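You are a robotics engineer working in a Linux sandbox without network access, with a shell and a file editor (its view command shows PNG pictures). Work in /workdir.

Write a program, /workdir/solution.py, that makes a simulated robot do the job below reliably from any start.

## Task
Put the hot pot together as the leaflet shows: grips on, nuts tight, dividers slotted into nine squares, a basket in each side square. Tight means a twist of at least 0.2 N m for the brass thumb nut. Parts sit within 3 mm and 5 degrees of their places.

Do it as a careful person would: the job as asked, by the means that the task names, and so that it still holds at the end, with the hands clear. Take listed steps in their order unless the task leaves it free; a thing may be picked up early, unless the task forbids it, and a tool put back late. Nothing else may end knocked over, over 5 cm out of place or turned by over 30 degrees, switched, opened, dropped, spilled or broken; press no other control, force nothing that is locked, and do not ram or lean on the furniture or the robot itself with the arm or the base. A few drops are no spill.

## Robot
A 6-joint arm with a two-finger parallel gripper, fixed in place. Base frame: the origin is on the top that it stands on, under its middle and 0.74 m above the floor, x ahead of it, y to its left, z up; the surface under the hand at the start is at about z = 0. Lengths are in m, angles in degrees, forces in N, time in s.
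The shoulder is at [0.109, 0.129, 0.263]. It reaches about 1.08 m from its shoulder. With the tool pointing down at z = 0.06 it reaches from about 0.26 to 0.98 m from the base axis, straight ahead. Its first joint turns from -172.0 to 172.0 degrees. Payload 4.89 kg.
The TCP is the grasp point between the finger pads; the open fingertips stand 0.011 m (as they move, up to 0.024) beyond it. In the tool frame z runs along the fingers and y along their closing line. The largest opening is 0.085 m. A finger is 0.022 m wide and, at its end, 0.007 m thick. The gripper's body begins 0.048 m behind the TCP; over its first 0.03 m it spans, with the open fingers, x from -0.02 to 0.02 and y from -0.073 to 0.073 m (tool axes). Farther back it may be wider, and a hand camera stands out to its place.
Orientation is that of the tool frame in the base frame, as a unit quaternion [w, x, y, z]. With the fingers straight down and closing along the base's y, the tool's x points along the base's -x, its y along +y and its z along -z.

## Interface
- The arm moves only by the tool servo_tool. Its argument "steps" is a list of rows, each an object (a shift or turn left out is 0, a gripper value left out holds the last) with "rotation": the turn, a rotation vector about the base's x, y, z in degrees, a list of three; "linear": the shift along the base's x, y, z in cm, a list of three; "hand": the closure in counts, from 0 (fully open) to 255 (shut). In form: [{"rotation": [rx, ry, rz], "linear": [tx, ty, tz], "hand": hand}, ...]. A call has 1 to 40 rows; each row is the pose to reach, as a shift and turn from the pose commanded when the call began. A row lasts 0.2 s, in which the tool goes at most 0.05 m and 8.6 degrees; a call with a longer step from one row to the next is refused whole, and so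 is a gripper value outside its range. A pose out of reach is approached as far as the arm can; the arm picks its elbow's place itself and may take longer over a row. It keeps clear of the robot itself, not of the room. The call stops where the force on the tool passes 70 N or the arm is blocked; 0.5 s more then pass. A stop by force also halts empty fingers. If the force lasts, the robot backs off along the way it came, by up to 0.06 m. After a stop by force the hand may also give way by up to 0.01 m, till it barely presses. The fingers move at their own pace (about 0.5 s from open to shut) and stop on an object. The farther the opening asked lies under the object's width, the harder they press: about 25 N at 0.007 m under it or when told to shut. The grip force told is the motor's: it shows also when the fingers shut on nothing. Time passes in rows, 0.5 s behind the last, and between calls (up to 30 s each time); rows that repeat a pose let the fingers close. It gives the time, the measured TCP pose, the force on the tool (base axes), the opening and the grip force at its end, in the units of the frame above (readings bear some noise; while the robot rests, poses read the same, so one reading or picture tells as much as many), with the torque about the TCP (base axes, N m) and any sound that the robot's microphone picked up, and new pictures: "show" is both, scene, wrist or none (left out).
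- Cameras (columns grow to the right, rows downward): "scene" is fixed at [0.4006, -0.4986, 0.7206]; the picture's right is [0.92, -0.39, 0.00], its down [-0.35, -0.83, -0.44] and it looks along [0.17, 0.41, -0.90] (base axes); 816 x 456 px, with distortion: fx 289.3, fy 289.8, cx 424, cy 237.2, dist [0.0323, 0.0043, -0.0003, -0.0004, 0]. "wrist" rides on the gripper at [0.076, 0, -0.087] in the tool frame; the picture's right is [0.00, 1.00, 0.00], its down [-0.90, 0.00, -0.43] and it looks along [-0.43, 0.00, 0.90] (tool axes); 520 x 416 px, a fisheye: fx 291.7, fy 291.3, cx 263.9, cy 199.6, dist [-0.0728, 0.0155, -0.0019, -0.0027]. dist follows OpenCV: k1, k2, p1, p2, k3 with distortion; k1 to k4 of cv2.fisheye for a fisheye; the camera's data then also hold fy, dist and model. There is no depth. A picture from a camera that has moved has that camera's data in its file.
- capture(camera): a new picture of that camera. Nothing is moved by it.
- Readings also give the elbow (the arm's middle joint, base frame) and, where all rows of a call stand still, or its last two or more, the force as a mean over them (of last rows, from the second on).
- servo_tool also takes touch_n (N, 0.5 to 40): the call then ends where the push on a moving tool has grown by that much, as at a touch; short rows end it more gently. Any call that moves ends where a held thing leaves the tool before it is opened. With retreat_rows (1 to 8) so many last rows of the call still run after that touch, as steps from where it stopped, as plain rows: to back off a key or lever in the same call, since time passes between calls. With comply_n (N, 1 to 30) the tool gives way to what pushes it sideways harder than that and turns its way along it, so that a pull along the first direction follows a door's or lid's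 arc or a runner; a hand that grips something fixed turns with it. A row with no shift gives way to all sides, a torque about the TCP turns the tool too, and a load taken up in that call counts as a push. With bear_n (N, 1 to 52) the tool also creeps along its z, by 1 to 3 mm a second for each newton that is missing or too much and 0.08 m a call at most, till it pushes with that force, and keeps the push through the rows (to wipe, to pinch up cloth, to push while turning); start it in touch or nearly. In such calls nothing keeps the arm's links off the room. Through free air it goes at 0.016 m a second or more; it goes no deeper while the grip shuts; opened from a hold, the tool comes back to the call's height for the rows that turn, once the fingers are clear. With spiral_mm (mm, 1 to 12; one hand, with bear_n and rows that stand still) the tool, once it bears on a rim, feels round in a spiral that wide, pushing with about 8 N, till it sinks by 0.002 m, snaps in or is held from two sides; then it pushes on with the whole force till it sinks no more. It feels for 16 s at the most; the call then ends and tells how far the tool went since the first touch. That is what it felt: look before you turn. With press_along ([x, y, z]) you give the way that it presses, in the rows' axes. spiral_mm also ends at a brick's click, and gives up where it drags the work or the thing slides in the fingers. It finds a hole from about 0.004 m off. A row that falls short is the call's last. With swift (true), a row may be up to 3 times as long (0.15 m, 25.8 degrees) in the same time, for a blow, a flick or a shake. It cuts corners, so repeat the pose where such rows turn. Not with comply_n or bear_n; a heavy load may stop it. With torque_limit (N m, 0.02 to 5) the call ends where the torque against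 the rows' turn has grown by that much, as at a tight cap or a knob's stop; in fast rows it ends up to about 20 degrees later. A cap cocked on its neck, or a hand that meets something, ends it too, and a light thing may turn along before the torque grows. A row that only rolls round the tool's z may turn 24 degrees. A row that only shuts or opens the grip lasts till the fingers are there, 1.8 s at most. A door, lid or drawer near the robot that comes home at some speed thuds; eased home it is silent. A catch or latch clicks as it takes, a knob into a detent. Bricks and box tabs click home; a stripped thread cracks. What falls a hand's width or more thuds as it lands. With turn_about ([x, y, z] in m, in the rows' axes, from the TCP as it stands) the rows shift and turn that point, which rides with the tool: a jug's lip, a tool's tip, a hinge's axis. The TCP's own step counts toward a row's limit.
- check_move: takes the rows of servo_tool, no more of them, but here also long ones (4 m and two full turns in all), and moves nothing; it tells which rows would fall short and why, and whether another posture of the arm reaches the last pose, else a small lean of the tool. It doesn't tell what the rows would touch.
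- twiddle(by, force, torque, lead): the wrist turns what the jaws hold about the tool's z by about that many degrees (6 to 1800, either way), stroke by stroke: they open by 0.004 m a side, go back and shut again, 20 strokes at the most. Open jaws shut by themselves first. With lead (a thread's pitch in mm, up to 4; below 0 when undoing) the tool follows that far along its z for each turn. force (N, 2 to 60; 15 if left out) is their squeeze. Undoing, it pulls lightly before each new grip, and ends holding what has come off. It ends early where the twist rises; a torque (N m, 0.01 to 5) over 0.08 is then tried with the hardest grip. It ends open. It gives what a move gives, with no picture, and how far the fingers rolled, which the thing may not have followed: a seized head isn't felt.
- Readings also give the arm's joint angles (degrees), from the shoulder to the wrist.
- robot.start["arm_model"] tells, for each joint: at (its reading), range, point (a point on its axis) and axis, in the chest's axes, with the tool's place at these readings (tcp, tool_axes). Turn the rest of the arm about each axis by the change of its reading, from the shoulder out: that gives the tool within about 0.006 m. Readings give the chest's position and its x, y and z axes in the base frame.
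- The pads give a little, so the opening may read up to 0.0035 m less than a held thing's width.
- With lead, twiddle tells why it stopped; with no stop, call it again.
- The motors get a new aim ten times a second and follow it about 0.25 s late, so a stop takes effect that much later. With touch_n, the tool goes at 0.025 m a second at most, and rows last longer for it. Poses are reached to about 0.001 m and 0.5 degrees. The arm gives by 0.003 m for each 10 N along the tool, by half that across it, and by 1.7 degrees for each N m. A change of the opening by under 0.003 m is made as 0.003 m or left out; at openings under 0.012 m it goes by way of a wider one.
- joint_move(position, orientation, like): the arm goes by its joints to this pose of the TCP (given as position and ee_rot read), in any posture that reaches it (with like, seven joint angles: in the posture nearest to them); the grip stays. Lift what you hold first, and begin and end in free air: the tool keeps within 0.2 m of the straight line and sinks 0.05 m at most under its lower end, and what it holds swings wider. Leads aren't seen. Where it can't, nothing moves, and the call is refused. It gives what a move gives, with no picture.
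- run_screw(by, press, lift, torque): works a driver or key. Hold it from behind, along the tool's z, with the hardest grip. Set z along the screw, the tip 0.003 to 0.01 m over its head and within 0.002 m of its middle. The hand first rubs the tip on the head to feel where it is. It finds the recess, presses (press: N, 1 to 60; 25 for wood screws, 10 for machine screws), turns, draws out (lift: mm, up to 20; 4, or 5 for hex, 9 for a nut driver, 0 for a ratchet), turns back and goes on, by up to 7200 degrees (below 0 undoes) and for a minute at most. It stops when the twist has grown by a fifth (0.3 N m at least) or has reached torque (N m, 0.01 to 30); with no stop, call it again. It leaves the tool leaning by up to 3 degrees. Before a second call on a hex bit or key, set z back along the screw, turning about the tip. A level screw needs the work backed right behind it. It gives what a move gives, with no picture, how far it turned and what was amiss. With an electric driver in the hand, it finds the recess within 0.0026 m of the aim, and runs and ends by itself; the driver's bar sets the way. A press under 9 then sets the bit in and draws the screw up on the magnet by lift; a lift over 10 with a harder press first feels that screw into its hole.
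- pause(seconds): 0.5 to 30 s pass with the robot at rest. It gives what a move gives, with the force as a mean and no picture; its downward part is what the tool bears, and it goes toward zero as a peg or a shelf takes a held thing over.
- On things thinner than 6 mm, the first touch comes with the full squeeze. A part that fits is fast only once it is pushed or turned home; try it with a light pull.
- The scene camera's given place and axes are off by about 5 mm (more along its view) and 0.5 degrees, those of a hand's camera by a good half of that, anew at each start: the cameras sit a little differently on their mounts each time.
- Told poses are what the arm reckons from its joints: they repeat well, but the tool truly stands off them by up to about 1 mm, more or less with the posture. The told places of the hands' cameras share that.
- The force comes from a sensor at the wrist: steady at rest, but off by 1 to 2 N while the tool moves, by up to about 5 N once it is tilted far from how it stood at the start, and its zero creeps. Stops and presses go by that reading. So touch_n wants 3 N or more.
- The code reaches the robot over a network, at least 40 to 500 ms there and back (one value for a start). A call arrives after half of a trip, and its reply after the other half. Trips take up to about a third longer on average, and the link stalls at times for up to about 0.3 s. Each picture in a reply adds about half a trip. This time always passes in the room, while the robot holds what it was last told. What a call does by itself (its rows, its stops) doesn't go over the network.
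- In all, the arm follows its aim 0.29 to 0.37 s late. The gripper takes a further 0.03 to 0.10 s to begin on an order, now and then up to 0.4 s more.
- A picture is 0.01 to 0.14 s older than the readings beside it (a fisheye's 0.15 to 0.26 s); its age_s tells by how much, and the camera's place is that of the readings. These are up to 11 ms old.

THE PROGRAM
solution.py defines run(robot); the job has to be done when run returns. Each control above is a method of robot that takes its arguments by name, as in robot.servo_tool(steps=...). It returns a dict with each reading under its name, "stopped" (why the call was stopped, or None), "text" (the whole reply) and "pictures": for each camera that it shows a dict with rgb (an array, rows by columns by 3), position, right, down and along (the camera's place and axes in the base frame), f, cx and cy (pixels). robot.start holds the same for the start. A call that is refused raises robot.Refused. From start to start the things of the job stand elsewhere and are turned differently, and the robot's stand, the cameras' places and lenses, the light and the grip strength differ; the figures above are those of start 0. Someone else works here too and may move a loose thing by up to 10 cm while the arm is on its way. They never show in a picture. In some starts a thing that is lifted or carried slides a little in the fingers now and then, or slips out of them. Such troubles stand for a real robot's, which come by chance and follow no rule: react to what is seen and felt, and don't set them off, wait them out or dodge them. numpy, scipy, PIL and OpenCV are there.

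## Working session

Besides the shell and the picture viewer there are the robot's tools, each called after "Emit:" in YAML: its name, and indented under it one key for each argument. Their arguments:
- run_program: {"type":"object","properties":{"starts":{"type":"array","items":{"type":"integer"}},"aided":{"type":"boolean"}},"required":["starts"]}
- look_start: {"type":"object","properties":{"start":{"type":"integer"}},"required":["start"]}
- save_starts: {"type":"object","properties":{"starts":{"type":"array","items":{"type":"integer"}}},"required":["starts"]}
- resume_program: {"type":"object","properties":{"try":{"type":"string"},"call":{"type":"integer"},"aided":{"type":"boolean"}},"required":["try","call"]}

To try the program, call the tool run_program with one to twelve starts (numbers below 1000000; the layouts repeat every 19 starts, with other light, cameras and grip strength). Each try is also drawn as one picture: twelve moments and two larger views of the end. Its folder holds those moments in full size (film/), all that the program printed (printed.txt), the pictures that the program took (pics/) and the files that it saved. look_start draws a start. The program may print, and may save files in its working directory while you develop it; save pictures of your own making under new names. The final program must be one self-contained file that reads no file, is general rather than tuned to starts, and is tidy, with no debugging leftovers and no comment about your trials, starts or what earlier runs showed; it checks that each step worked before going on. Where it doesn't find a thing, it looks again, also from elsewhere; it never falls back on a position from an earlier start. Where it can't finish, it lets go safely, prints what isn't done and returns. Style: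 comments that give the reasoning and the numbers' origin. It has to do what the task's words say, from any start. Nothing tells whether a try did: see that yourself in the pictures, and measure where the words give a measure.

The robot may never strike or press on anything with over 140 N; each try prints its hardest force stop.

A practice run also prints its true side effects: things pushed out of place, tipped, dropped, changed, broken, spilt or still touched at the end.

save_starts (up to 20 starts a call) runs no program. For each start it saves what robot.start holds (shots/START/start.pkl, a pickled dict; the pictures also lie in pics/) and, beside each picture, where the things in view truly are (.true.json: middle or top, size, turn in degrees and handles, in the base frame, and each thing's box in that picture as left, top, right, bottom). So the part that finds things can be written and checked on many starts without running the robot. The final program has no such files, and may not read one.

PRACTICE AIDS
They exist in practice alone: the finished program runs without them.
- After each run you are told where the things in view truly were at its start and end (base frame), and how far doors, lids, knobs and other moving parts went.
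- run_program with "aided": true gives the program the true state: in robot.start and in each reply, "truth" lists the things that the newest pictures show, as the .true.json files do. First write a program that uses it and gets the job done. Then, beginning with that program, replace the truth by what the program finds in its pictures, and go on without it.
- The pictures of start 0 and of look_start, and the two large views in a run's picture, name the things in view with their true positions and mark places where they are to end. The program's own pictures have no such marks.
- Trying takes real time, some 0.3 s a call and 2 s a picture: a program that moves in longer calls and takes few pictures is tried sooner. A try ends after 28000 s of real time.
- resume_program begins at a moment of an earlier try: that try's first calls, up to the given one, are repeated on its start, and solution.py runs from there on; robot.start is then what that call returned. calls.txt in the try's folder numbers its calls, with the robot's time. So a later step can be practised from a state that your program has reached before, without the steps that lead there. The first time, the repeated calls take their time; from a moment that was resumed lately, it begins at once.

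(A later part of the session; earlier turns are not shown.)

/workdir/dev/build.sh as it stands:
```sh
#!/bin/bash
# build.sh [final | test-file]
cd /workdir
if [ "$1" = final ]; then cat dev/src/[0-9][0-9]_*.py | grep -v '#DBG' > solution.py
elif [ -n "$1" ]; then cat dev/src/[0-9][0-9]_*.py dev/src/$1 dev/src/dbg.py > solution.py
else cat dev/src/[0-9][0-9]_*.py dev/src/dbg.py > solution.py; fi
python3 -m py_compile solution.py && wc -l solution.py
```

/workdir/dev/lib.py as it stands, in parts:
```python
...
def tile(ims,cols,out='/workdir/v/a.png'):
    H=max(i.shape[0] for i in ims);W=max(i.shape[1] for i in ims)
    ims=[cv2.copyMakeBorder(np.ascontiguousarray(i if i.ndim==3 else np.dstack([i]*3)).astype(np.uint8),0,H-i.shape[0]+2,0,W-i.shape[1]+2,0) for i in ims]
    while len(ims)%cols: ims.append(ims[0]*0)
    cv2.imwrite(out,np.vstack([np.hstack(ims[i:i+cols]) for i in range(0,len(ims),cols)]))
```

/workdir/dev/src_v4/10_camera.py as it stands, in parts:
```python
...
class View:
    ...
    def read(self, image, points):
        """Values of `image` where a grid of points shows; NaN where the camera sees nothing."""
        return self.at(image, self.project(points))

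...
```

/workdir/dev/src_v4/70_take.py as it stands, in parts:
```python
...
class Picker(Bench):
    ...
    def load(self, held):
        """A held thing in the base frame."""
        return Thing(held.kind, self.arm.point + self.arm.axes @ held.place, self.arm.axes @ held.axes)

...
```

```bash
cd /workdir/dev/src; cat 30_arm.py
```

```text
# ---------------------------------------------------------------------------------- moving

# Openings that the jaws reach at these closure counts, as the gripper reads them.
JAW_OPENINGS = [0.0, 0.0099, 0.0211, 0.0320, 0.0419, 0.0640, 0.0851]
JAW_COUNTS = [255, 224, 192, 160, 128, 64, 0]
ROW_SHIFT, ROW_TURN = 0.042, 7.0               # a row may go 0.05 m and 8.6 degrees


def to_polar(pose):
    """[radius, bearing, z, yaw from the arm's plane, pitch, roll] about the first joint. Paths that
    are straight in these terms neither cut through the base nor wind the wrist past its stop."""
    out = pose[:3] - SHOULDER
    swing = posture(pose[None])[1][0]
    yaw = swing + wrap(pose[3] - swing)
    return np.array([math.hypot(out[0], out[1]), bearing(out), pose[2], yaw - bearing(out), *pose[4:]])


def from_polar(polar):
    flat = SHOULDER + polar[:, :1] * heading(polar[:, 1])
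    return np.column_stack([flat[:, :2], polar[:, 2], polar[:, 3] + polar[:, 1], polar[:, 4:]])


def in_rows(dense):
    """Picks rows from a densely sampled path, starting and ending gently."""
    turns = Rotation.from_matrix(tool_axes(dense))
    cost = np.maximum(np.linalg.norm(np.diff(dense[:, :3], axis=0), axis=1) / ROW_SHIFT,
                      np.degrees((turns[1:] * turns[:-1].inv()).magnitude()) / ROW_TURN)
    along = np.concatenate([[0.0], np.cumsum(cost + 1e-9)])
    count = math.ceil(along[-1]) + 2
    pace = np.minimum(1.0, 0.4 * np.minimum(np.arange(count) + 1, count - np.arange(count)))
    at = np.cumsum(pace) / pace.sum() * along[-1]
    return np.column_stack([np.interp(at, along, column) for column in dense.T])


def polar_path(corners):
    legs = [from_polar(np.linspace(a, b, 30)) for a, b in zip(corners, corners[1:])]
    return in_rows(np.vstack(legs))


def above(polar, height):
    """A polar pose raised to `height`, and drawn in as far as the arm's reach then calls for."""
    if polar[2] >= height:
        return polar
    options = np.array([[polar[0] - inward, polar[1], height, *polar[3:]] for inward in np.arange(0.0, 0.1, 0.01)])
    return options[np.argmax(posture(from_polar(options))[0] > 0.002)]


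def is_free(rows, start, balls, blocks, margin):
    """Whether these rows keep `margin` off everything. From a start that is closer than that to
    something, they have to lead steadily out. In passing, the arm may use a little of the reach
    that is kept in reserve."""
    poses = np.vstack([start, rows, (rows[1:] + rows[:-1]) / 2])
    gaps = clearance(poses, balls, blocks, overreach=0.004)
    leaving = max(gaps[0], -0.05) - 0.002 + 0.1 * np.linalg.norm(poses[:, :3] - start[:3], axis=1)
    return (gaps >= np.minimum(margin, leaving))[1:].all()


def route(start, goal, balls, blocks, lowest):
    """Rows that go up to at least `lowest`, across and down, 15 mm off everything or at need 6 mm
    (or as far off as the ends are); or None. Where no plain arc will do, the arm swings before or
    after it changes its reach, or turns the hand at mid reach, if need be well ahead of the pole."""
    ends = clearance(np.array([start, goal]), balls, blocks)
    if ends[1] < 0:
        return None
    a, b = to_polar(start), to_polar(goal)
    half, ahead = (a + b) / 2, np.array([1.0, 0.7, 1.0, 1.0, 1.0, 1.0])
    detours = ([], [(a[0], half)], [(b[0], half)], *([(radius, a), (radius, b)] for radius in (0.55, 0.75, 0.42)),
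               [(a[0], (a + half) / 2), (0.55, half), (0.55, b)], [(b[0] - 0.1, b)],
               [(0.75, a * ahead), (0.75, b * ahead)])
    for margin, detour, height in itertools.product((0.015, 0.006), detours, lowest + np.array([0.0, 0.05, 0.12, 0.2])):
        over_a, over_b = above(a, height), above(b, height)
        level = max(over_a[2], over_b[2])
        rows = polar_path([a, over_a, *([radius, c[1], level, *c[3:]] for radius, c in detour), over_b, b])
        if is_free(rows, start, balls, blocks, np.clip(ends.min() - 0.002, 0.0, margin)):
            return rows
    return None


class Arm:
    """The robot's controls in terms of absolute poses."""

    def __init__(self, robot):
        self.robot = robot
        self.mount = np.zeros(6)
        self.bias = np.zeros(3)
        self.sightings = []
        self.shut = False          # on a thing; open fingers that press on one read a grip force too
        self.take(robot.start)

    def take(self, reading):
        """Keeps a reading. Rows count from the last commanded pose, which is taken to be the
        measured one; so each move also works off the small error that the last one left."""
        self.reading = reading
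        w, x, y, z = reading["ee_rot"]
        self.point = np.array(reading["position"], float) - self.bias
        self.axes = Rotation.from_quat([x, y, z, w]).as_matrix()
        self.opening, self.force = reading["opening"], np.array(reading["ft_force"], float)
        return reading

    @property
    def pose(self):
        return pose_of(self.point, self.axes)

    @property
    def holds(self):
        """Whether the jaws press on something; the thinnest thing, a divider, reads about 1.5 mm."""
        return self.shut and self.reading["grip_force"] > 3.0 and self.opening > 0.0007

    def rows_to(self, poses):
        turns = Rotation.from_matrix(tool_axes(poses) @ self.axes.T)
        return [{"linear": ((pose[:3] - self.point) * 100).tolist(), "rotation": turn.tolist()}
                for pose, turn in zip(poses, turns.as_rotvec(degrees=True))]

    def call(self, control, **arguments):
        """Works one of the robot's controls; returns why it was stopped, if it was."""
        try:
            return self.take(getattr(self.robot, control)(**arguments))["stopped"] or ""
        except self.robot.Refused as refusal:
            raise Trouble(f"{control} was refused: {refusal}") from refusal

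    def servo(self, rows, **options):
        """Runs rows and returns what was amiss, if anything: a stop, or a link that began to lean."""
        held, leant = self.holds, "leant" in self.reading["text"]
        stop = self.call("servo_tool", steps=rows, **options)
        if "left the tool" in stop or (held and not self.holds):
            raise Dropped("it slipped out of the fingers", self.point)
        return stop or ("the arm leant on something" if "leant" in self.reading["text"] and not leant else "")

    def follow(self, poses, **options):
        """Runs through the poses and comes to rest; tells whether a touch that was asked for ended
        that. From anything else that stops it, the arm draws back the way it came."""
        most = 22 if np.ptp(poses[:, 3]) > 90 else 39      # a call stays under half a turn
        for part in np.array_split(poses, math.ceil(len(poses) / most)):
            path, rows = np.vstack([self.pose, part]), self.rows_to(part)
            stop = self.servo(rows + rows[-1:], **options)
            if "force" in stop and "touch_n" in options:
                return True
            if stop:
                here = np.argmin([np.abs(self.offset_to(pose) * [1, 1, 1, 0.005, 0.005, 0.005]).sum() for pose in path])
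                self.servo(self.rows_to(self.line_to(path[max(0, here - 2)])))
            if stop or "out of reach" in self.reading["text"]:
                raise Stuck(f"a move ended early: {stop or 'out of reach'}")
        return False

    def offset_to(self, goal):
        offset = goal - self.pose
        offset[3] = wrap(offset[3])
        return offset

    def line_to(self, goal):
        return in_rows(self.pose + np.linspace(0, self.offset_to(goal), 10))

    def straight(self, goal):
        self.follow(self.line_to(goal))

    def settle_on(self, goal):
        """Each move ends up to 1 mm and 0.5 degrees off, so it is repeated for a better end."""
        for _ in range(4):
            offset = self.offset_to(goal)
            if np.abs(offset[:3]).max() < 0.00025 and np.abs(offset[3:]).max() < 0.15:
                break
            self.straight(goal)

    def feel(self, goal, force, pace=0.002):
        """A slow straight move (`pace` a row, as a stop takes effect 0.3 s late) that ends at a
        touch; tells whether it did."""
        offset = self.offset_to(goal)
        count = min(39, math.ceil(np.linalg.norm(offset[:3]) / pace + 0.1))
        return self.follow(self.pose + np.linspace(0, offset, count + 1)[1:], touch_n=force)

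    def jaws(self, *openings):
        counts = np.interp([*openings, openings[-1], openings[-1]], JAW_OPENINGS, JAW_COUNTS)
        self.shut = False
        self.servo([{"hand": float(count)} for count in counts])

    def shut_on(self, width, over):
        """Shuts the jaws and tells whether they stop on a thing this wide, or up to `over` wider.
        From wide open the fingertips swing down fast, and could ram the table. So on a wide thing
        they go in the gripper's smallest steps, to 7 mm under its width, which gives the full squeeze."""
        self.jaws(*np.arange(width - 0.007, self.opening - 0.003, 0.0035)[::-1] if width > 0.04 else [0.0])
        self.shut = True
        note('shut', width, self.opening, self.reading['grip_force'], self.pose, self.reading['ft_force'])  #DBG
        return self.holds and -min(0.004, width / 2) < self.opening - width < over

    def look(self):
        """A picture from the hand, after a rest longer than the picture's age."""
        self.servo([{}] * 2, show="wrist")
        view = View(self.reading["pictures"]["wrist"], self.opening, self.mount)
        self.sightings.append((view.told_axes, self.reading["position"] - view.told_place))
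        return view

    def find_bias(self):
        """The told places of the tool and of its camera disagree by up to a millimetre, the same
        way all over the table. Pictures taken all ways round tell that from the fixed step
        between the two; from here on the tool is read in the camera's terms."""
        design = np.vstack([np.hstack([axes, np.eye(3)[:, :2]]) for axes, _ in self.sightings])
        steps = np.concatenate([step for _, step in self.sightings])
        self.bias[:2] = np.linalg.lstsq(design, steps, rcond=None)[0][3:]
        self.take(self.reading)
```

```bash
cd /workdir/dev/src; cat 60_cell.py; cat dbg.py; cat ../rl.py
```

```text
# ---------------------------------------------------------------------------------- the bench

CAMERA = np.array([0.076, 0.0, -0.087])        # the hand camera in the tool's axes
OVER_ALL = 0.40                                # a TCP height that clears even the leaflet
OVER_PARTS = KNOB_TOP + 0.02                   # what travels lower may meet a basket that was moved
TURNS = np.array([0, 20, -20, 45, -45, 90, -90, 135, -135, 180])    # to try, the smallest first


class Bench:
    """What is known of the things on the table, and moving and looking among them."""

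    def __init__(self, robot):
        self.robot = robot
        self.arm = Arm(robot)
        self.pot = self.rack = None
        self.room = []             # the leaflet and the wall behind it
        self.overview = []         # the first pictures of the table
        self.parts = []            # grips, nuts and baskets that stand on the table
        self.racked = []           # the dividers in the rack
        self.emptied = None        # the grasp with which the last one was taken from there
        self.filled = []           # the pot's seats that have their parts
        self.lost = None           # a spot near which a part has gone astray
        self.stray = None          # that part, any way up, once it has been seen
        self.dragged = np.zeros(3)  # how far the rack was pulled from its place
        self.held = None           # in the tool's axes

    def fitted(self, *kinds):
        return [seat.on(self.pot)[0] for seat in self.filled if seat.kind in kinds]

    def blocks(self, but=()):
        things = [self.pot, self.rack, *self.room, *self.parts, *self.fitted("basket")]
        return ([b for thing in things if thing and thing not in but for b in blocks_of(thing)]
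                + ([block_round(self.stray)] if self.stray and self.stray not in but else []))

    def details(self):
        """The same obstacles, but with the pot and the rack piece by piece, and without the stray."""
        things = [*self.room, *self.parts, *self.racked, *self.fitted(*SKINS)]
        return ([b for thing in things for b in blocks_of(thing)]
                + [b for thing in (self.pot, self.rack) if thing for b in details_of(thing)])

    def balls(self):
        hand = hand_balls(self.arm.opening)
        return np.vstack([hand, load_balls(self.held)]) if self.held else hand

    def way(self, start, goal, balls):
        hang = max((balls[:, 3] - balls[:, :3] @ tool_axes(pose)[2]).max() for pose in (start, goal))
        return route(start, goal, balls, self.blocks(), OVER_PARTS + hang)

    def travel(self, goals):
        """Goes to the first of these poses that the arm can get to; returns its index."""
        goals, balls, stops = np.array(goals), self.balls(), 0
        for index in np.flatnonzero(clearance(goals, balls, self.blocks()) > 0.002):
            rows = self.way(self.arm.pose, goals[index], balls)
            if rows is None:
                continue
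            try:
                self.arm.follow(rows)
                return index
            except Stuck as stuck:
                note('STUCK', stuck)  #DBG
                stops += 1
                if stops > 1 or "out of reach" not in str(stuck):
                    raise
        raise NoWay("the arm has no free way there")

    def look_at(self, target, away, yaws=None, tilts=(0, 15, 30, 45), high=10.0):
        """A picture of a point from `away`, with the first of these tilts and yaws that the arm
        can get to. The camera looks 25 degrees ahead of the fingers, which hide the picture's
        lower half; so the target is put `high` degrees above the picture's middle."""
        goals = []
        for tilt, yaw in itertools.product(tilts, self.arm.pose[3] + TURNS if yaws is None else yaws):
            pose = make_pose(target, yaw, tilt + high - 25.0)
            sight = heading(yaw) * math.sin(math.radians(tilt)) - UP * math.cos(math.radians(tilt))
            goals.append(shifted(pose, -away * sight - tool_axes(pose) @ CAMERA))
        self.travel(goals)
        return self.arm.look()

    def look_round(self, point):
        """Four pictures from above a point, which show the table to about 0.55 m round it."""
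        swing = posture(make_pose(point, 0.0)[None])[1][0]
        views = []
        for turn in (-135, -45, 45, 135):
            with contextlib.suppress(NoWay):
                self.travel([make_pose(point, swing + turn)])
                views.append(self.arm.look())
        return views or [self.arm.look()]

    def rise(self):
        """Goes up from the start pose. Far round to its right, the arm also has to swing forward
        to get its elbow past the pole."""
        start = to_polar(self.arm.pose)
        for swing in range(0, 45, 5):
            rows = polar_path([start, above(start + [0, swing, 0, 0, 0, 0], OVER_ALL)])
            if is_free(rows, self.arm.pose, self.balls(), [], 0.015):
                self.arm.follow(rows)
                return

    def survey(self):
        """Finds the pot, the leaflet and the parts, and the true mount of the hand camera."""
        self.rise()
        self.arm.jaws(0.085)
        views = self.find_pot()
        self.see_room(views)

        # Pictures from two heights tell the camera's shift on its mount from its tilt, and those
        # with the pot far to one side tell its roll. As told, the camera is 3 mm off, and the
        # grips' holes have 0.6 mm of play. The room to stand aside is along the leaflet.
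        facing = self.room[0].yaw if self.room else bearing(self.pot.place)
        stations = [(turn, side) for turn, sides in ((0, (-1, 0, 1)), (180, (1, 0, -1))) for side in sides]
        for turn, side in stations:
            spot = self.pot.point([0, 0, 0.06]) + 0.2 * side * heading(facing + 90.0)
            with contextlib.suppress(NoWay):           # the other stations will do
                views.append(self.look_at(spot, 0.28, facing + turn + TURNS, (15, 0, 30)))
        self.pot, share, self.arm.mount = fit(views, self.pot, ON_TABLE, (12, 6, 3, 2), calibrate=True)
        note('calib', self.pot, share, self.arm.mount[:3] * 1e3, np.degrees(self.arm.mount[3:]), *self.room)  #DBG
        self.arm.find_bias()
        note('bias', self.arm.bias * 1e3)  #DBG
        if share < 0.45:
            raise Trouble("the pot's outline does not fit the pictures")
        self.overview = views
        self.see_room(views)
        self.update_parts(views, self.pot.place, 0.62)

    def see_room(self, views):
        for _, place, yaw in spot_leaflets(views, self.pot.place)[:1]:
            leaflet = upright("leaflet", place, yaw)
            self.room = [leaflet, spot_wall(views, leaflet)]

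    def find_pot(self):
        """From above, a pot scores about 0.75 and other things about 0.3; from afar they are closer.
        The arm only moves over a sure one, or else over the best that it saw from where it started."""
        room = (SHOULDER, 0.9)
        found = spot_pots([View(self.robot.capture(camera="scene")["pictures"]["scene"])], *room)
        if not found or found[0][0] < 0.55:
            found = sorted(found + spot_pots(self.look_round(self.arm.point), *room), key=lambda f: -f[0])
        for _, place, _ in found[:4]:
            views = self.look_round(place + OVER_ALL * UP)
            for score, place, yaw in spot_pots(views, place, 0.35)[:1]:
                note('pot', score, found[0][0])  #DBG
                if score > 0.45:
                    self.pot = upright("pot", place, yaw)
                    return views
        raise Trouble("the pot was not found")

    def update_parts(self, views, centre, half):
        """Takes over what these pictures show within `half` of a point, and forgets things that
        they ought to show there but do not."""
        def in_sight(thing):
            top = thing.point([0, 0, PATCHES[thing.kind][1]])[None, None]
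            return apart(thing.place, centre) < half - 0.01 and any(
                np.isfinite(view.read(view.rgb[..., 0], top)).all() for view in views)

        fixed = [b for thing in (self.pot, *self.room) for b in blocks_of(thing)]
        if not self.rack or apart(self.rack.place, centre) < half:
            # Its dividers hide much of the rack, so its colour gives its place only within 4 cm.
            for _, place, _ in spot_parts(views, "rack", centre, half, fixed)[:1]:
                if not self.rack or apart(place, self.rack.place) > 0.05:
                    self.rack = upright("rack", place, self.rack.yaw if self.rack else 0.0)
        if self.rack:
            fixed.append(block(self.rack.place, 0.0, 0.0, 0.0, RACK_TOP, 0.1))
        for kind in LOOSE_KINDS:
            elsewhere = [part.point(BODIES[kind])
                         for part in (*self.fitted(kind), self.stray) if part and part.kind == kind]
            found = spot_parts([view.without(elsewhere) for view in views], kind, centre, half, fixed)
            note('spot', kind, [(round(s, 2), *p[:2].round(3).tolist(), int(y)) for s, p, y in found])  #DBG
            seen = [upright(kind, place, yaw) for _, place, yaw in found]
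            self.parts = seen + [part for part in self.parts if part.kind != kind or not (
                in_sight(part) or any(apart(part.place, other.place) < 0.025 for other in seen))]
        note('rack', self.rack)  #DBG

    def table_pieces(self):
        """Spots round the pot from which, together, the whole table within reach shows."""
        spots = [self.pot.point(radius * heading(turn + 45 * radius))
                 for radius, turn in itertools.product((0.25, 0.5), range(0, 360, 45))]
        blocks = STAND + [b for thing in self.room for b in blocks_of(thing)]
        return [spot for spot in spots if distance(spot, blocks) > 0.03 and apart(spot, SHOULDER) < 1.05]

    def search(self, found):
        """Looks over the table, piece by piece, till `found()` holds; tells whether it does."""
        for spot in self.table_pieces():
            if found():
                break
            with contextlib.suppress(NoWay):           # the other pieces overlap this one
                self.update_parts([self.look_at(spot, 0.38)], spot, 0.25)
        return found()



_LOG = open('log.txt', 'w')
_ROBOT = {'n': 0, 'clock': 0}
def _fmt(x):
    if isinstance(x, Thing):
        return f"{x.kind}[{x.place[0]*1e3:.1f},{x.place[1]*1e3:.1f},{x.place[2]*1e3:.1f} yaw {x.yaw:.2f} tilt {np.degrees(x.axes[2,0]):.1f},{np.degrees(x.axes[2,1]):.1f}]"
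    if isinstance(x, (float, np.floating)): return f"{x:.4g}"
    if isinstance(x, np.ndarray): return np.array2string(x, precision=4 if np.abs(x).max(initial=0) < 1.5 else 2, suppress_small=True, max_line_width=300)
    if isinstance(x, (list, tuple)): return '(' + ' '.join(_fmt(y) for y in x) + ')'
    return str(x)
def note(*a):
    _LOG.write(f"[{_ROBOT['n']} {_ROBOT['clock']}] " + ' '.join(_fmt(x) for x in a) + '\n'); _LOG.flush()
class _Spy:
    def __init__(s, r): s._r = r; s.start = r.start; s.Refused = r.Refused; s.calls = []
    def __getattr__(s, name):
        f = getattr(s._r, name)
        def g(**kw):
            r = f(**kw); _ROBOT['n'] += 1; _ROBOT['clock'] = r.get('clock', _ROBOT['clock'])
            s.calls.append((_ROBOT['n'], name, kw, {k: ({c: {a: b for a, b in p.items() if a != 'rgb'} for c, p in v.items()} if k == 'pictures' else v) for k, v in r.items()}))
            if r.get('stopped'): note('  STOP', name, r['stopped'].replace('the force on the tool changed by as much as was asked','touch').split('; the commanded')[0], r.get('position'), r.get('ft_force'), r.get('opening'))
            snd = [l for l in r['text'].split('\n') if 'sound' in l or 'heard' in l]
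            if snd: note('  SOUND', snd)
            return r
        return g
_run = run
def run(robot):
    import pickle, time
    spy = _Spy(robot); t = time.process_time()
    try: _run(spy)
    finally:
        note('cpu', time.process_time() - t); pickle.dump(spy.calls, open('calls.pkl', 'wb'))

# practice only: let go of the load part way, to try the recovery
_INJ = {'left': None, 'plan': None, 'count': 0}
_close_on, _let_go = Picker.close_on, Fitter.let_go
def _close(s, grasp):
    _close_on(s, grasp)
    if _INJ['plan'] and grasp.thing.place[2] < 0.05:
        _INJ['left'] = _INJ['plan'](grasp.thing.kind)
        if _INJ['left'] is not None: note('ARMED', grasp.thing.kind, _INJ['left'])
Picker.close_on = _close
_servo = Arm.servo
def _servo_inj(s, rows, **o):
    if _INJ['left'] is not None and ('touch_n' in o or 'hand' in rows[0]): _INJ['left'] = None
    if _INJ['left'] is not None and 'linear' in rows[0]:
        p = np.array([[0, 0, 0]] + [r['linear'] for r in rows]) / 100
        d = np.cumsum(np.linalg.norm(np.diff(p, axis=0), axis=1))
        if d[-1] > _INJ['left']:
            k = min(int(np.argmax(d > _INJ['left'])) + 1, len(rows) - 1); _INJ['left'] = None
            rows = [dict(r) for r in rows[:k + 2]]
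            for r in rows[k:]: r['hand'] = float(np.interp(min(0.085, s.opening + 0.025), JAW_OPENINGS, JAW_COUNTS))
            with contextlib.suppress(Dropped): _servo(s, rows, **o)
            _servo(s, [{'hand': 255.0}] * 3)
            note('INJECTED', s.point)
            e = Dropped("it slipped out of the fingers", s.point); e.injected = True
            raise e
        _INJ['left'] -= d[-1]
    return _servo(s, rows, **o)
Arm.servo = _servo_inj

_measure = Rescuer.seat_under
def _dump(s, part, seats):
    import pickle
    T = lambda t: t and (t.kind, t.place.copy(), t.axes.copy())
    pickle.dump(dict(pot=T(s.pot), rack=T(s.rack), stray=T(s.stray), part=T(part), room=[T(t) for t in s.room], parts=[T(t) for t in s.parts],
        racked=[T(t) for t in s.racked], filled=[SEATS.index(x) for x in s.filled], bias=s.arm.bias, misses=s.misses, n=len(s.overview)), open('state%d.pkl' % _ROBOT['n'], 'wb'))
    return _measure(s, part, seats)
Rescuer.seat_under = _dump
exec(open('/workdir/dev/runlib.py').read())
exec(open('/workdir/dev/src/90_job.py').read())
_d=open('/workdir/dev/src/dbg.py').read(); exec(_d[_d.index('def _fmt'):_d.index('def note')])
note=lambda *a:print(*[_fmt(x) for x in a])
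```

View /workdir/runs/071_start131/film.png

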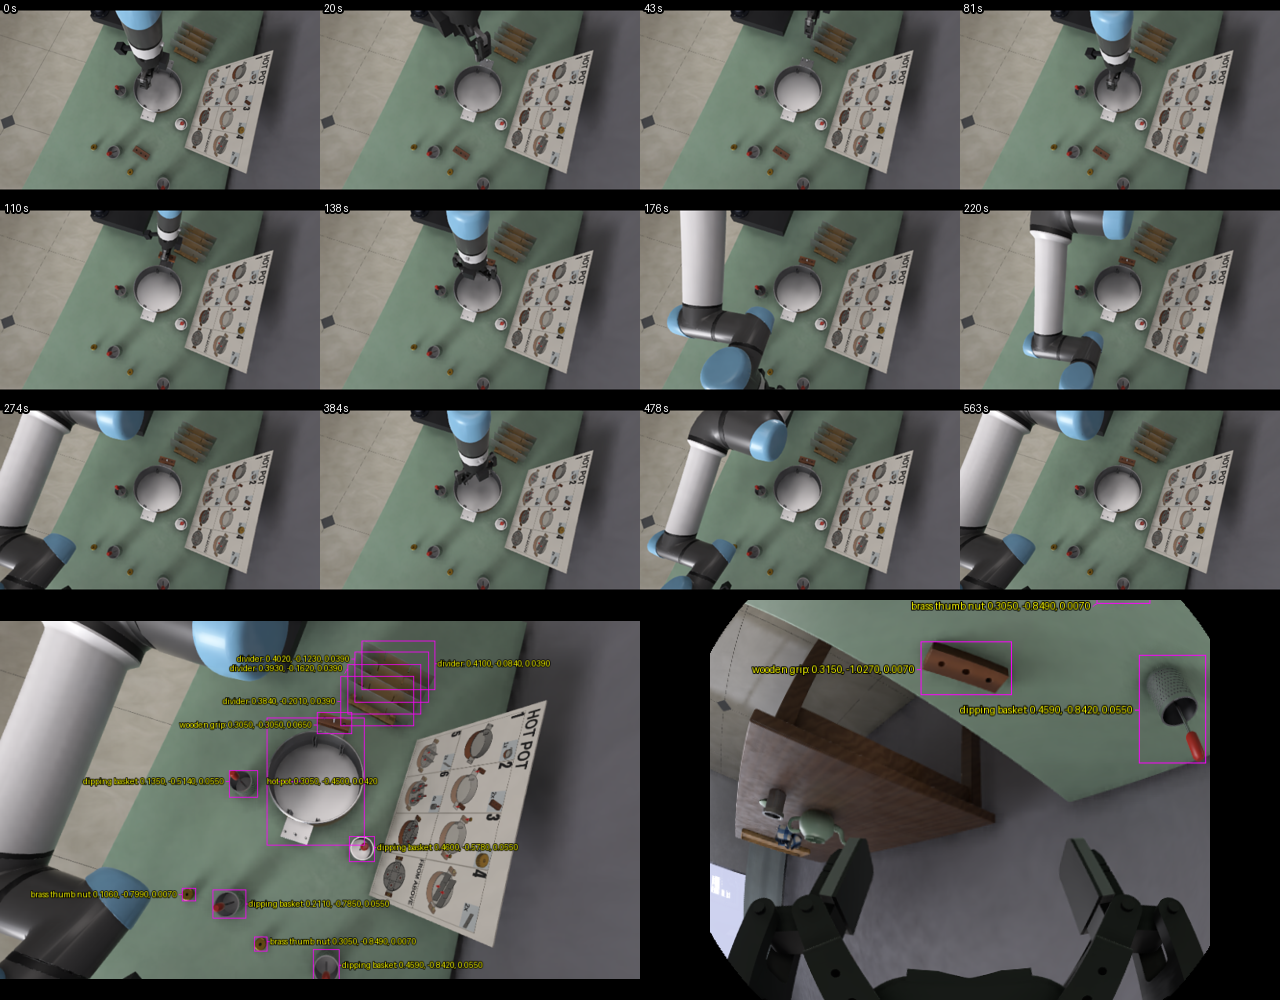

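```bash
cd /workdir; dev/build.sh; cat dev/src/20_world.py; cat dev/runlib.py; cat dev/log.sh
```

```text
2795 solution.py
# ---------------------------------------------------------------------------------- the room

# The arm's lengths, from the joint places in robot.start["arm_model"].
SHOULDER = np.array([0.06, 0.0, 0.263])        # on the first joint's axis
UPPER_ARM, FOREARM, WRIST_LINK, HAND_LENGTH = 0.425, 0.392, 0.100, 0.242
SIDE_OFFSET = 0.134                            # the hand stands this far left of the arm's plane
STRETCH = (0.160, 0.803)                       # shoulder to wrist, short of the elbow's limits
WRIST_TURN = 168.0                             # the last joint stops at 175


def finger_reach(opening):
    """How far the fingertips stand beyond the TCP: they swing on a 57 mm link, from 11 mm when
    open to 24 mm when shut."""
    return math.sqrt(0.05715 ** 2 - (opening / 2 - 0.0049) ** 2) - 0.033


def hand_balls(opening):
    """Balls (x, y, z, radius in the tool's axes) that cover the fingers, the body and the camera."""
    tip, half = finger_reach(opening) + 0.001, opening / 2
    finger = [(0.007, half + 0.0035, tip - 0.004, 0.0045), (-0.007, half + 0.0035, tip - 0.004, 0.0045),
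              (0.0, half + 0.005, tip - 0.022, 0.012), (0.0, half + 0.015, tip - 0.048, 0.019),
              (0.0, half / 2 + 0.038, tip - 0.072, 0.020), (0.0, 0.053, -0.070, 0.022)]
    body = [(0.0, 0.0, -0.072, 0.025), (0.0, 0.0, -0.115, 0.045), (0.0, 0.0, -0.170, 0.045),
            (0.082, 0.0, -0.090, 0.033), (0.055, 0.0, -0.115, 0.020), (-0.044, 0.0, -0.100, 0.036)]
    return np.array(finger + [(x, -y, z, r) for x, y, z, r in finger] + body)


def posture(poses):
    """For tool poses: how far each lies within reach (below 0: out of it), the first joint's
    angle, and balls that cover the arm's links with the elbow up."""
    axes = tool_axes(poses)
    hand, ahead = axes[..., 2], -axes[..., 0]
    wrist = poses[:, :3] - HAND_LENGTH * hand
    out = wrist - SHOULDER
    radius = np.maximum(np.hypot(out[:, 0], out[:, 1]), SIDE_OFFSET + 1e-6)
    swing = bearing(out) - np.degrees(np.arcsin(SIDE_OFFSET / radius))
    forward, left = heading(swing), heading(swing + 90.0)
    link = unit(np.cross(hand, left))
    knuckle = wrist - WRIST_LINK * link
    u, v = ((knuckle - SHOULDER) * forward).sum(1), knuckle[:, 2] - SHOULDER[2]
    stretch = np.hypot(u, v)
    roll = np.degrees(np.arctan2((np.cross(link, ahead) * hand).sum(1), (link * ahead).sum(1)))
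    spare = np.min([stretch - STRETCH[0], STRETCH[1] - stretch, u - 0.03,
                    (WRIST_TURN - np.abs(roll)) * 0.002], axis=0)

    cosine = (UPPER_ARM ** 2 + stretch ** 2 - FOREARM ** 2) / (2 * UPPER_ARM * stretch)
    rise = (np.arctan2(v, u) + np.arccos(np.clip(cosine, -1, 1)))[:, None]
    elbow = SHOULDER + UPPER_ARM * (np.cos(rise) * forward + np.sin(rise) * UP)
    forearm_end = knuckle - SIDE_OFFSET * left
    centres = [wrist, (wrist + knuckle) / 2, knuckle, (knuckle + forearm_end) / 2]
    centres += [elbow + t * (forearm_end - elbow) for t in np.linspace(0, 1, 7)]
    centres += [SHOULDER + t * (elbow - SHOULDER) + SIDE_OFFSET * left for t in np.linspace(0.2, 1, 5)]
    return spare, swing, np.stack(centres, 1)


# The radii of those balls: joint housings, and the thinner tubes between them. The things on the
# table are kept farther from the two long links, as far as the corners of their housings stand out.
LINK_RADII = np.array([0.055, 0.055, 0.062, 0.06, 0.062, *[0.048] * 5, *[0.062] * 6])
LINK_CORNERS = np.array([*[0.0] * 4, *[0.015] * 6, 0.0, *[0.033] * 5])


def block(centre, yaw, half_x, half_y, top, rounding=0.0, bottom=-1.0):
    """An upright obstacle: a rectangle grown by `rounding`, from `bottom` up to `top`."""
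    return [centre[0], centre[1], yaw, half_x, half_y, top, rounding, bottom]


STAND = [block((0.02, -0.04), 0.0, 0.135, 0.17, 0.12),     # the plate that the robot stands on
         block((-0.08, -0.165), 0.0, 0.0, 0.0, 1.2, 0.035)]    # and the pole on its corner
COLUMN = [block(SHOULDER, 0.0, 0.0, 0.0, 0.34, 0.085)]     # the robot's own foot


def blocks_of(thing):
    place, yaw = thing.place, thing.yaw
    if thing.kind == "leaflet":
        steps = [(0.165 * k / 10, LEAFLET_TOP * (k + 1) / 10) for k in range(10)]      # a tent, as a stair
        return [block(thing.point([(front + LEAFLET_DEPTH) / 2, 0, 0]), yaw, (LEAFLET_DEPTH - front) / 2,
                      LEAFLET_HALF + 0.01, top) for front, top in steps]
    if thing.kind == "wall":
        return [block(thing.point([1.0, 0, 0]), yaw, 1.01, 3.0, 3.0)]                  # with 1 cm to spare
    if thing.kind.startswith("pot"):
        return [block(place, yaw, 0.0, 0.0, RIM_TOP, RIM_RADIUS)] + [
            block(thing.point([x, 0, 0]), yaw, *GRIP_HALF[::-1], NUT_TOP) for x in (STUD_X, -STUD_X)]
    foot = place[2]
    shapes = {"rack": [(0.0, 0.0, RACK_TOP, 0.125)],
              "divider": [(DIVIDER_HALF, 0.001, foot + DIVIDER_HEIGHT, 0.0)],
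              "grip": [(*GRIP_HALF, foot + GRIP_HEIGHT, 0.0, foot)],
              "nut": [(0.0, 0.0, foot + NUT_HEIGHT, NUT_RADIUS, foot)],
              "basket": [(0.0, 0.0, foot + BASKET_RIM, BASKET_RADIUS), (0.0, 0.0, foot + KNOB_TOP, KNOB_RADIUS)]}
    return [block(place, yaw, *shape) for shape in shapes[thing.kind]]


def details_of(thing):
    """The bare pot and the bare rack piece by piece, for reaching into them."""
    def both(x, y, *shape):
        return [block(thing.point([side * x, y, 0.0]), thing.yaw, *shape) for side in (1, -1)]

    if thing.kind == "rack":
        posts = [b for y in RACK_SLOTS for b in both(0.06, y, 0.008, 0.009, RACK_POSTS)]
        return [block(thing.place, thing.yaw, 0.07, 0.08, RACK_TOP - DIVIDER_HEIGHT), *posts]
    wall = [block(thing.point((RIM_RADIUS - 0.0035) * heading(turn)), thing.yaw + turn, 0.0033, 0.01, RIM_TOP)
            for turn in np.arange(0.0, 360.0, 10.0)]
    guides = [b for y in (SLOT_X, -SLOT_X) for b in both(0.098, y, 0.007, 0.004, 0.06)]
    lugs = both(LUG_END - 0.023, 0.0, 0.023, LUG_HALF_WIDTH, LUG_TOP, 0.0, LUG_TOP - 0.004)
    studs = both(STUD_X, 0.0, 0.0, 0.0, STUD_TOP, 0.003, LUG_TOP)
    return [block(thing.place, 0.0, 0.0, 0.0, POT_FLOOR, 0.11), *wall, *guides, *lugs, *studs]


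def block_round(part):
    """One obstacle round a part that lies any way up."""
    axis = part.axes[:, 2 if part.kind == "basket" else 0]
    axes = level_axes(bearing(axis))
    low, high = (part.skin @ axes).min(0), (part.skin @ axes).max(0)
    return block(axes @ (low + high) / 2, bearing(axis), *(high - low)[:2] / 2, high[2])


def load_balls(held):
    """Balls that cover a held thing, whose place and axes are given in the tool's."""
    local = {"grip": [(x, 0.0, 0.014, 0.015) for x in (-0.028, 0.0, 0.028)],
             "nut": [(0.0, 0.0, 0.013, 0.014)],
             "basket": [(0.0, 0.0, 0.026, 0.032)],
             "divider": [(x, 0.0, z, 0.016) for x in np.linspace(-0.09, 0.09, 7) for z in (0.015, 0.043)]}[held.kind]
    return np.array([[*held.point(ball[:3]), ball[3]] for ball in local])


def distance(points, blocks):
    """From each point to the nearest block; below 0 inside one."""
    x, y, yaw, half_x, half_y, top, rounding, bottom = np.array(blocks).T
    dx, dy = points[..., :1] - x, points[..., 1:2] - y
    c, s = np.cos(np.radians(yaw)), np.sin(np.radians(yaw))
    u, v = np.abs(dx * c + dy * s) - half_x, np.abs(dy * c - dx * s) - half_y
    flat = np.hypot(np.maximum(u, 0), np.maximum(v, 0)) + np.minimum(np.maximum(u, v), 0) - rounding
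    over = np.maximum(points[..., 2:] - top, bottom - points[..., 2:])
    return (np.hypot(np.maximum(flat, 0), np.maximum(over, 0))
            + np.minimum(np.maximum(flat, over), 0)).min(-1)


def clearance(poses, balls, blocks, overreach=0.0):
    """For each pose, the least gap from the hand (with its load) and the arm to the obstacles,
    the shoulder's own housing among them; a pose out of reach gets -1."""
    spare, swing, links = posture(poses)
    centres = poses[:, None, :3] + np.einsum("nij,mj->nmi", tool_axes(poses), balls[:, :3])
    housing = np.linalg.norm(centres - SHOULDER - SIDE_OFFSET * heading(swing + 90.0)[:, None], axis=-1) - 0.10
    hand = np.minimum(distance(centres, blocks + STAND + COLUMN), housing) - balls[:, 3]
    things = distance(links, blocks) - LINK_CORNERS if blocks else np.inf
    arm = np.minimum(np.minimum(distance(links, STAND), links[..., 2]), things) - LINK_RADII
    # The fingertips are meant to come down to the table, the rest of the hand is not.
    table = np.where(balls[:, 2] < -0.015, centres[..., 2] - balls[:, 3], np.inf)
    return np.where(spare < -overreach, -1.0, np.min([hand.min(1), arm.min(1), table.min(1)], axis=0))


exec(open('/workdir/dev/lib.py').read())
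def mount_of(run):
    l=[x for x in open(f'/workdir/runs/{run}/log.txt') if 'calib' in x][0]
    a=re.findall(r'\[([-\d. e]+)\]',l.split('calib')[1]); m=np.array(a[0].split(),float)*1e-3; r=np.radians(np.array(a[1].split(),float)); return np.r_[m,r]
class Run:
    def __init__(s,run):
        if not os.path.isdir(f'/workdir/runs/{run}'): run=os.path.basename(sorted(glob.glob(f'/workdir/runs/*_start{run}'))[-1])
        s.run=run; s.calls=pickle.load(open(f'/workdir/runs/{run}/calls.pkl','rb')); s.by={c[0]:c for c in s.calls}
        try: s.mount=mount_of(run)
        except Exception: s.mount=np.zeros(6)
        ns=[c[0] for c in s.calls if 'wrist' in (c[3].get('pictures') or {})]
        at={tuple(np.round(json.load(open(p[:-4]+".json"))["position"],5))+(round(json.load(open(p[:-4]+".json")).get("age_s",0),3),):p for p in pics(run)}
        key=lambda d:tuple(np.round(d["position"],5))+(round(d.get("age_s",0),3),)
        s.png=dict(zip(ns,pics(run)[1:])) if len(pics(run))==len(ns)+1 else {n:at[key(s.by[n][3]["pictures"]["wrist"])] for n in ns if key(s.by[n][3]["pictures"]["wrist"]) in at}
    def arm(s,n):
        class R: start=s.by[n][3]
        a=Arm(R); a.mount=s.mount; return a
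    def view(s,n): return view_of(s.png[n],s.by[n][3]['opening'],s.mount)
    def img(s,n):
        im=cv2.imread(s.png[n]); cv2.putText(im,str(n),(230,410),0,0.7,(0,255,255),2); return im
    def truth(s,n,name=''): return [(t['name'],t['centre'],t['yaw'],t['tilt']) for t in s.by[n][3].get('truth',[]) if name in t['name']]
    def show(s,ns,cols=3):
        tile([s.img(n) for n in ns if n in s.png],cols)
    def last(s,k,upto=10**9): return [n for n in s.png if n<=upto][-k:]
def drawfit(r,n,t,S=2,reach=3,box=(0,0,520,330)):
    v=r.view(n); x0,y0,w,h=box
    im=cv2.resize(r.img(n)[y0:y0+h,x0:x0+w],None,fx=S,fy=S,interpolation=cv2.INTER_CUBIC)
    pts,edges,nor=trace(v,t,reach)[:3]
    f=lambda u:tuple(np.round(((u-[x0,y0]+.5)*S-.5)*16).astype(int))
    for u in v.project(t.point(OUTLINES[t.kind][0]((v.place-t.place)@t.axes)[:,0])): cv2.circle(im,f(u),12,(255,255,0),-1,cv2.LINE_AA,4)
    miss=((v.project(t.point(pts))-edges)*nor).sum(1)
    for u,m in zip(edges,miss): cv2.circle(im,f(u),24,(0,0,255) if abs(m)<1 else (255,0,255),-1,cv2.LINE_AA,4)
    return im

def job_at(r,n,state=None):
    class R: start=r.by[n][3]
    j=Job(R); j.arm.mount=r.mount
    d=state or pickle.load(open(f'/workdir/runs/{r.run}/state{n}.pkl','rb')); T=lambda t:t and Thing(*t)
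    j.pot,j.rack,j.stray=T(d['pot']),T(d['rack']),T(d['stray'])
    for k in ('room','parts','racked'): setattr(j,k,[T(t) for t in d[k]])
    j.filled=[SEATS[i] for i in d['filled']]; j.arm.bias=d['bias']; j.arm.take(j.arm.reading); j.misses=d['misses']
    j.overview=[r.view(k) for k in list(r.png)[:d['n']]]
    return j,T(d['part'])
#!/bin/bash
# log.sh start [grep pattern]
d=$(ls -d /workdir/runs/*_start$1 | tail -1)
grep -v 'spot \|rack rack' $d/log.txt | grep -E "${2:-.}" | cut -c1-${3:-200}
```

Emit:
run_program:
  starts: [131]

```text
start 131: the program ran to its end; ended at 1804 s after 613 calls; force stops 0; side effects: none; picture: runs/072_start131/film.png
truly, at the start (base frame, m): hot pot middle [0.305, -0.45, 0.042], turned -90.0 degrees; divider middle [0.41, -0.084, 0.039], turned -13.0 degrees; divider middle [0.402, -0.123, 0.039], turned -13.0 degrees; divider middle [0.393, -0.162, 0.039], turned -13.0 degrees; divider middle [0.384, -0.201, 0.039], turned -13.0 degrees; dipping basket middle [0.46, -0.578, 0.055], turned 1.0 degrees; dipping basket middle [0.459, -0.842, 0.055], turned -35.0 degrees; dipping basket middle [0.135, -0.514, 0.055], turned -48.0 degrees; dipping basket middle [0.211, -0.785, 0.055], turned -65.0 degrees; wooden grip middle [0.324, -0.758, 0.007], turned 76.0 degrees; wooden grip middle [0.366, -0.949, 0.007], turned -68.0 degrees; brass thumb nut middle [0.305, -0.849, 0.007], turned 55.0 degrees; brass thumb nut middle [0.106, -0.799, 0.007], turned 121.0 degrees; leaflet middle [0.612, -0.466, 0.133], turned -92.0 degrees; divider rack middle [0.397, -0.143, 0.014], turned -103.0 degrees
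truly, at the end (base frame, m): hot pot middle [0.304, -0.449, 0.042], turned -91.0 degrees; divider middle [0.34, -0.45, 0.033], turned -92.0 degrees; divider middle [0.268, -0.448, 0.033], turned -92.0 degrees; divider middle [0.302, -0.485, 0.033], turned -1.0 degrees; divider middle [0.305, -0.413, 0.033], turned -2.0 degrees; dipping basket middle [0.23, -0.447, 0.059], turned -14.0 degrees; dipping basket middle [0.376, -0.45, 0.059], turned -17.0 degrees; dipping basket middle [0.301, -0.522, 0.059], turned -35.0 degrees; dipping basket middle [0.307, -0.376, 0.059], turned -53.0 degrees; wooden grip middle [0.308, -0.304, 0.065], turned 89.0 degrees; wooden grip middle [0.3, -0.595, 0.065], turned 88.0 degrees; brass thumb nut middle [0.308, -0.303, 0.079], turned 56.0 degrees; brass thumb nut middle [0.3, -0.595, 0.079], turned 92.0 degrees; leaflet middle [0.612, -0.466, 0.133], turned -92.0 degrees; divider rack middle [0.397, -0.143, 0.014], turned -102.0 degrees
Setback: it slipped out of the fingers
Setback: the basket does not sit in its place
```

```bash
cd /workdir; cp dev/final_v4.py solution.py; ls runs/071_start131/pics | grep png | head -50 | tr '\n' ' '; sed -n 55,130p runs/071_start131/calls.txt | tr '\n' ';' | sed 's/servo_tool//g'; dev/log.sh 131 'grasp|hover|TROUBLE|lift away|==' 170 | head -20; cat dev/lib.py
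```

```text
000_scene.png 000_wrist.png 003_scene.png 007_wrist.png 010_wrist.png 013_wrist.png 016_wrist.png 019_wrist.png 022_wrist.png 025_wrist.png 029_wrist.png 032_wrist.png 035_wrist.png 039_wrist.png 043_wrist.png 046_wrist.png 050_wrist.png 059_wrist.png 063_wrist.png 073_wrist.png 077_wrist.png 081_wrist.png 084_wrist.png 087_wrist.png 103_wrist.png 105_wrist.png 108_wrist.png 111_wrist.png 113_wrist.png 116_wrist.png 118_wrist.png 120_wrist.png 126_wrist.png 129_wrist.png 131_wrist.png 133_wrist.png 139_wrist.png 142_wrist.png 144_wrist.png 146_wrist.png 152_wrist.png 154_wrist.png 157_wrist.png 159_wrist.png 165_wrist.png 167_wrist.png 169_wrist.png 171_wrist.png 177_wrist.png 179_wrist.png 55 130.1 s ;56 132.3 s ;57 133.5 s ;58 137.5 s ;59 141.4 s ;60 142.6 s ;61 146.4 s ;62 147.7 s ;63 149.5 s ;64 151.8 s ;65 153.1 s ;66 157.2 s ;67 158.9 s ;68 160.5 s ;69 162.2 s ;70 163.8 s ;71 166.1 s ;72 167.7 s ;73 169.6 s ;74 172.0 s ;75 174.1 s ;76 175.5 s ;77 179.2 s ;78 180.5 s ;79 183.9 s ;80 185.1 s ;81 189.5 s ;82 190.8 s ;83 195.0 s ;84 196.2 s ;85 199.8 s ;86 201.1 s ;87 206.4 s ;88 207.7 s ;89 210.5 s ;90 211.7 s ;91 215.3 s ;92 216.6 s ;93 220.0 s ;94 221.8 s ;95 223.3 s ;96 227.3 s ;97 228.6 s ;98 233.0 s ;99 234.2 s ;100 237.1 s ;101 238.3 s ;102 241.9 s ;103 243.1 s ;104 246.1 s ;105 247.9 s ;106 249.4 s ;107 253.4 s ;108 254.7 s ;109 259.1 s ;110 260.4 s ;111 263.1 s ;112 264.4 s ;113 268.0 s ;114 269.3 s ;115 272.3 s ;116 274.1 s ;117 275.6 s ;118 279.6 s ;119 280.9 s ;120 285.3 s ;121 286.5 s ;122 289.3 s ;123 290.5 s ;124 294.1 s ;125 295.4 s ;126 298.4 s ;127 300.2 s ;128 301.6 s ;129 305.7 s ;130 306.9 s ;[25 61.0] == grip False None
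[36 90.7] hover grip[325.2,-758.3,-0.0 yaw -194.21 tilt -0.0,-0.0] 0.9297 [-0.6109  0.1591 -0.0094]
[42 103.2] grasp grip[325.2,-758.3,-0.0 yaw -194.21 tilt 0.0,0.0] 180 0
[43 104.5] lift away 0.05925 0
[54 128.5] == grip False None
[65 153.8] hover grip[366.2,-950.2,0.0 yaw 22.56 tilt 0.0,-0.0] 0.9688 [0.3677 0.3023 0.0352]
[71 166.6] grasp grip[366.2,-950.2,0.0 yaw 22.56 tilt 0.0,0.0] 90 -30
[72 167.9] lift away 0.2 0
[84 196.4] == nut False None
[95 221.3] hover nut[305.6,-848.7,-0.0 yaw 75.00 tilt 0.0,0.0] 0.6125 [-0.2087 -0.2721 -0.0282]
[101 233.8] grasp nut[305.6,-848.7,-0.0 yaw 0.00 tilt 0.0,0.0] 75 0
[102 235.0] lift away 0.1481 0
[120 271.2] grasp nut[306.0,-304.6,77.5 yaw 89.94 tilt 0.0,0.0] 0 0
[130 461.1] == nut False None
[141 486.7] hover nut[107.3,-799.5,-0.0 yaw -15.00 tilt -0.0,-0.0] 0.825 [-0.5231 -1.0189 -0.0115]
[147 499.2] grasp nut[107.3,-799.5,-0.0 yaw 0.00 tilt 0.0,0.0] 345 0
[148 500.4] lift away 0.1524 0
[149 502.8] TROUBLE it slipped out of the fingers 
[149 502.8] == nut True None
[150 504.5] == nut False [ 0.1827 -0.6663  0.1387]
import glob,json,pickle,os,re,time,sys
for f in sorted(glob.glob('/workdir/dev/src/[0-8][0-9]_*.py')): exec(compile(open(f).read(),f,'exec'))
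np.set_printoptions(precision=4,suppress=True,linewidth=200)
def pic_of(png):
    d=json.load(open(png[:-4]+'.json')); d['rgb']=cv2.imread(png)[:,:,::-1].copy(); return d
def view_of(png,opening=0.085,mount=np.zeros(6)): return View(pic_of(png),opening,mount)
def pics(run,cam='wrist'): return sorted(glob.glob(f'/workdir/runs/{run}/pics/*_{cam}.png'),key=lambda p:int(os.path.basename(p).split('_')[0]))
def truth(start):
    out={}
    for f in glob.glob(f'/workdir/shots/{start%19}/pics/*.true.json'):
        for t in json.load(open(f))['things']:
            l=out.setdefault(t['name'],[])
            if not any(np.hypot(t['centre'][0]-u[0],t['centre'][1]-u[1])<0.01 for u in l): l.append([*t['centre'],t['yaw'],t['tilt']])
    return out
def tile(ims,cols,out='/workdir/v/a.png'):
    H=max(i.shape[0] for i in ims);W=max(i.shape[1] for i in ims)
    ims=[cv2.copyMakeBorder(np.ascontiguousarray(i if i.ndim==3 else np.dstack([i]*3)).astype(np.uint8),0,H-i.shape[0]+2,0,W-i.shape[1]+2,0) for i in ims]
    while len(ims)%cols: ims.append(ims[0]*0)
    cv2.imwrite(out,np.vstack([np.hstack(ims[i:i+cols]) for i in range(0,len(ims),cols)]))
```

```bash
cd /workdir/dev; python3 -c "
exec(open('rl.py').read())
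ims=[]
for n in ['059','063','073','077','081','084']:
    p='/workdir/runs/071_start131/pics/%s_wrist.png'%n
    im=cv2.imread(p); cv2.putText(im,n,(230,410),0,0.7,(0,255,255),2); ims.append(im)
    print(n,json.load(open(p[:-4]+'.json'))['position'])
tile(ims,3)
"
```

```text
059 [0.2518, -0.7384, 0.1147]
063 [0.23, -0.3052, 0.2107]
073 [0.2287, -0.3043, 0.2421]
077 [0.2394, -0.4512, 0.3109]
081 [0.374, -0.4502, 0.3103]
084 [0.3659, -0.9486, 0.3299]
```

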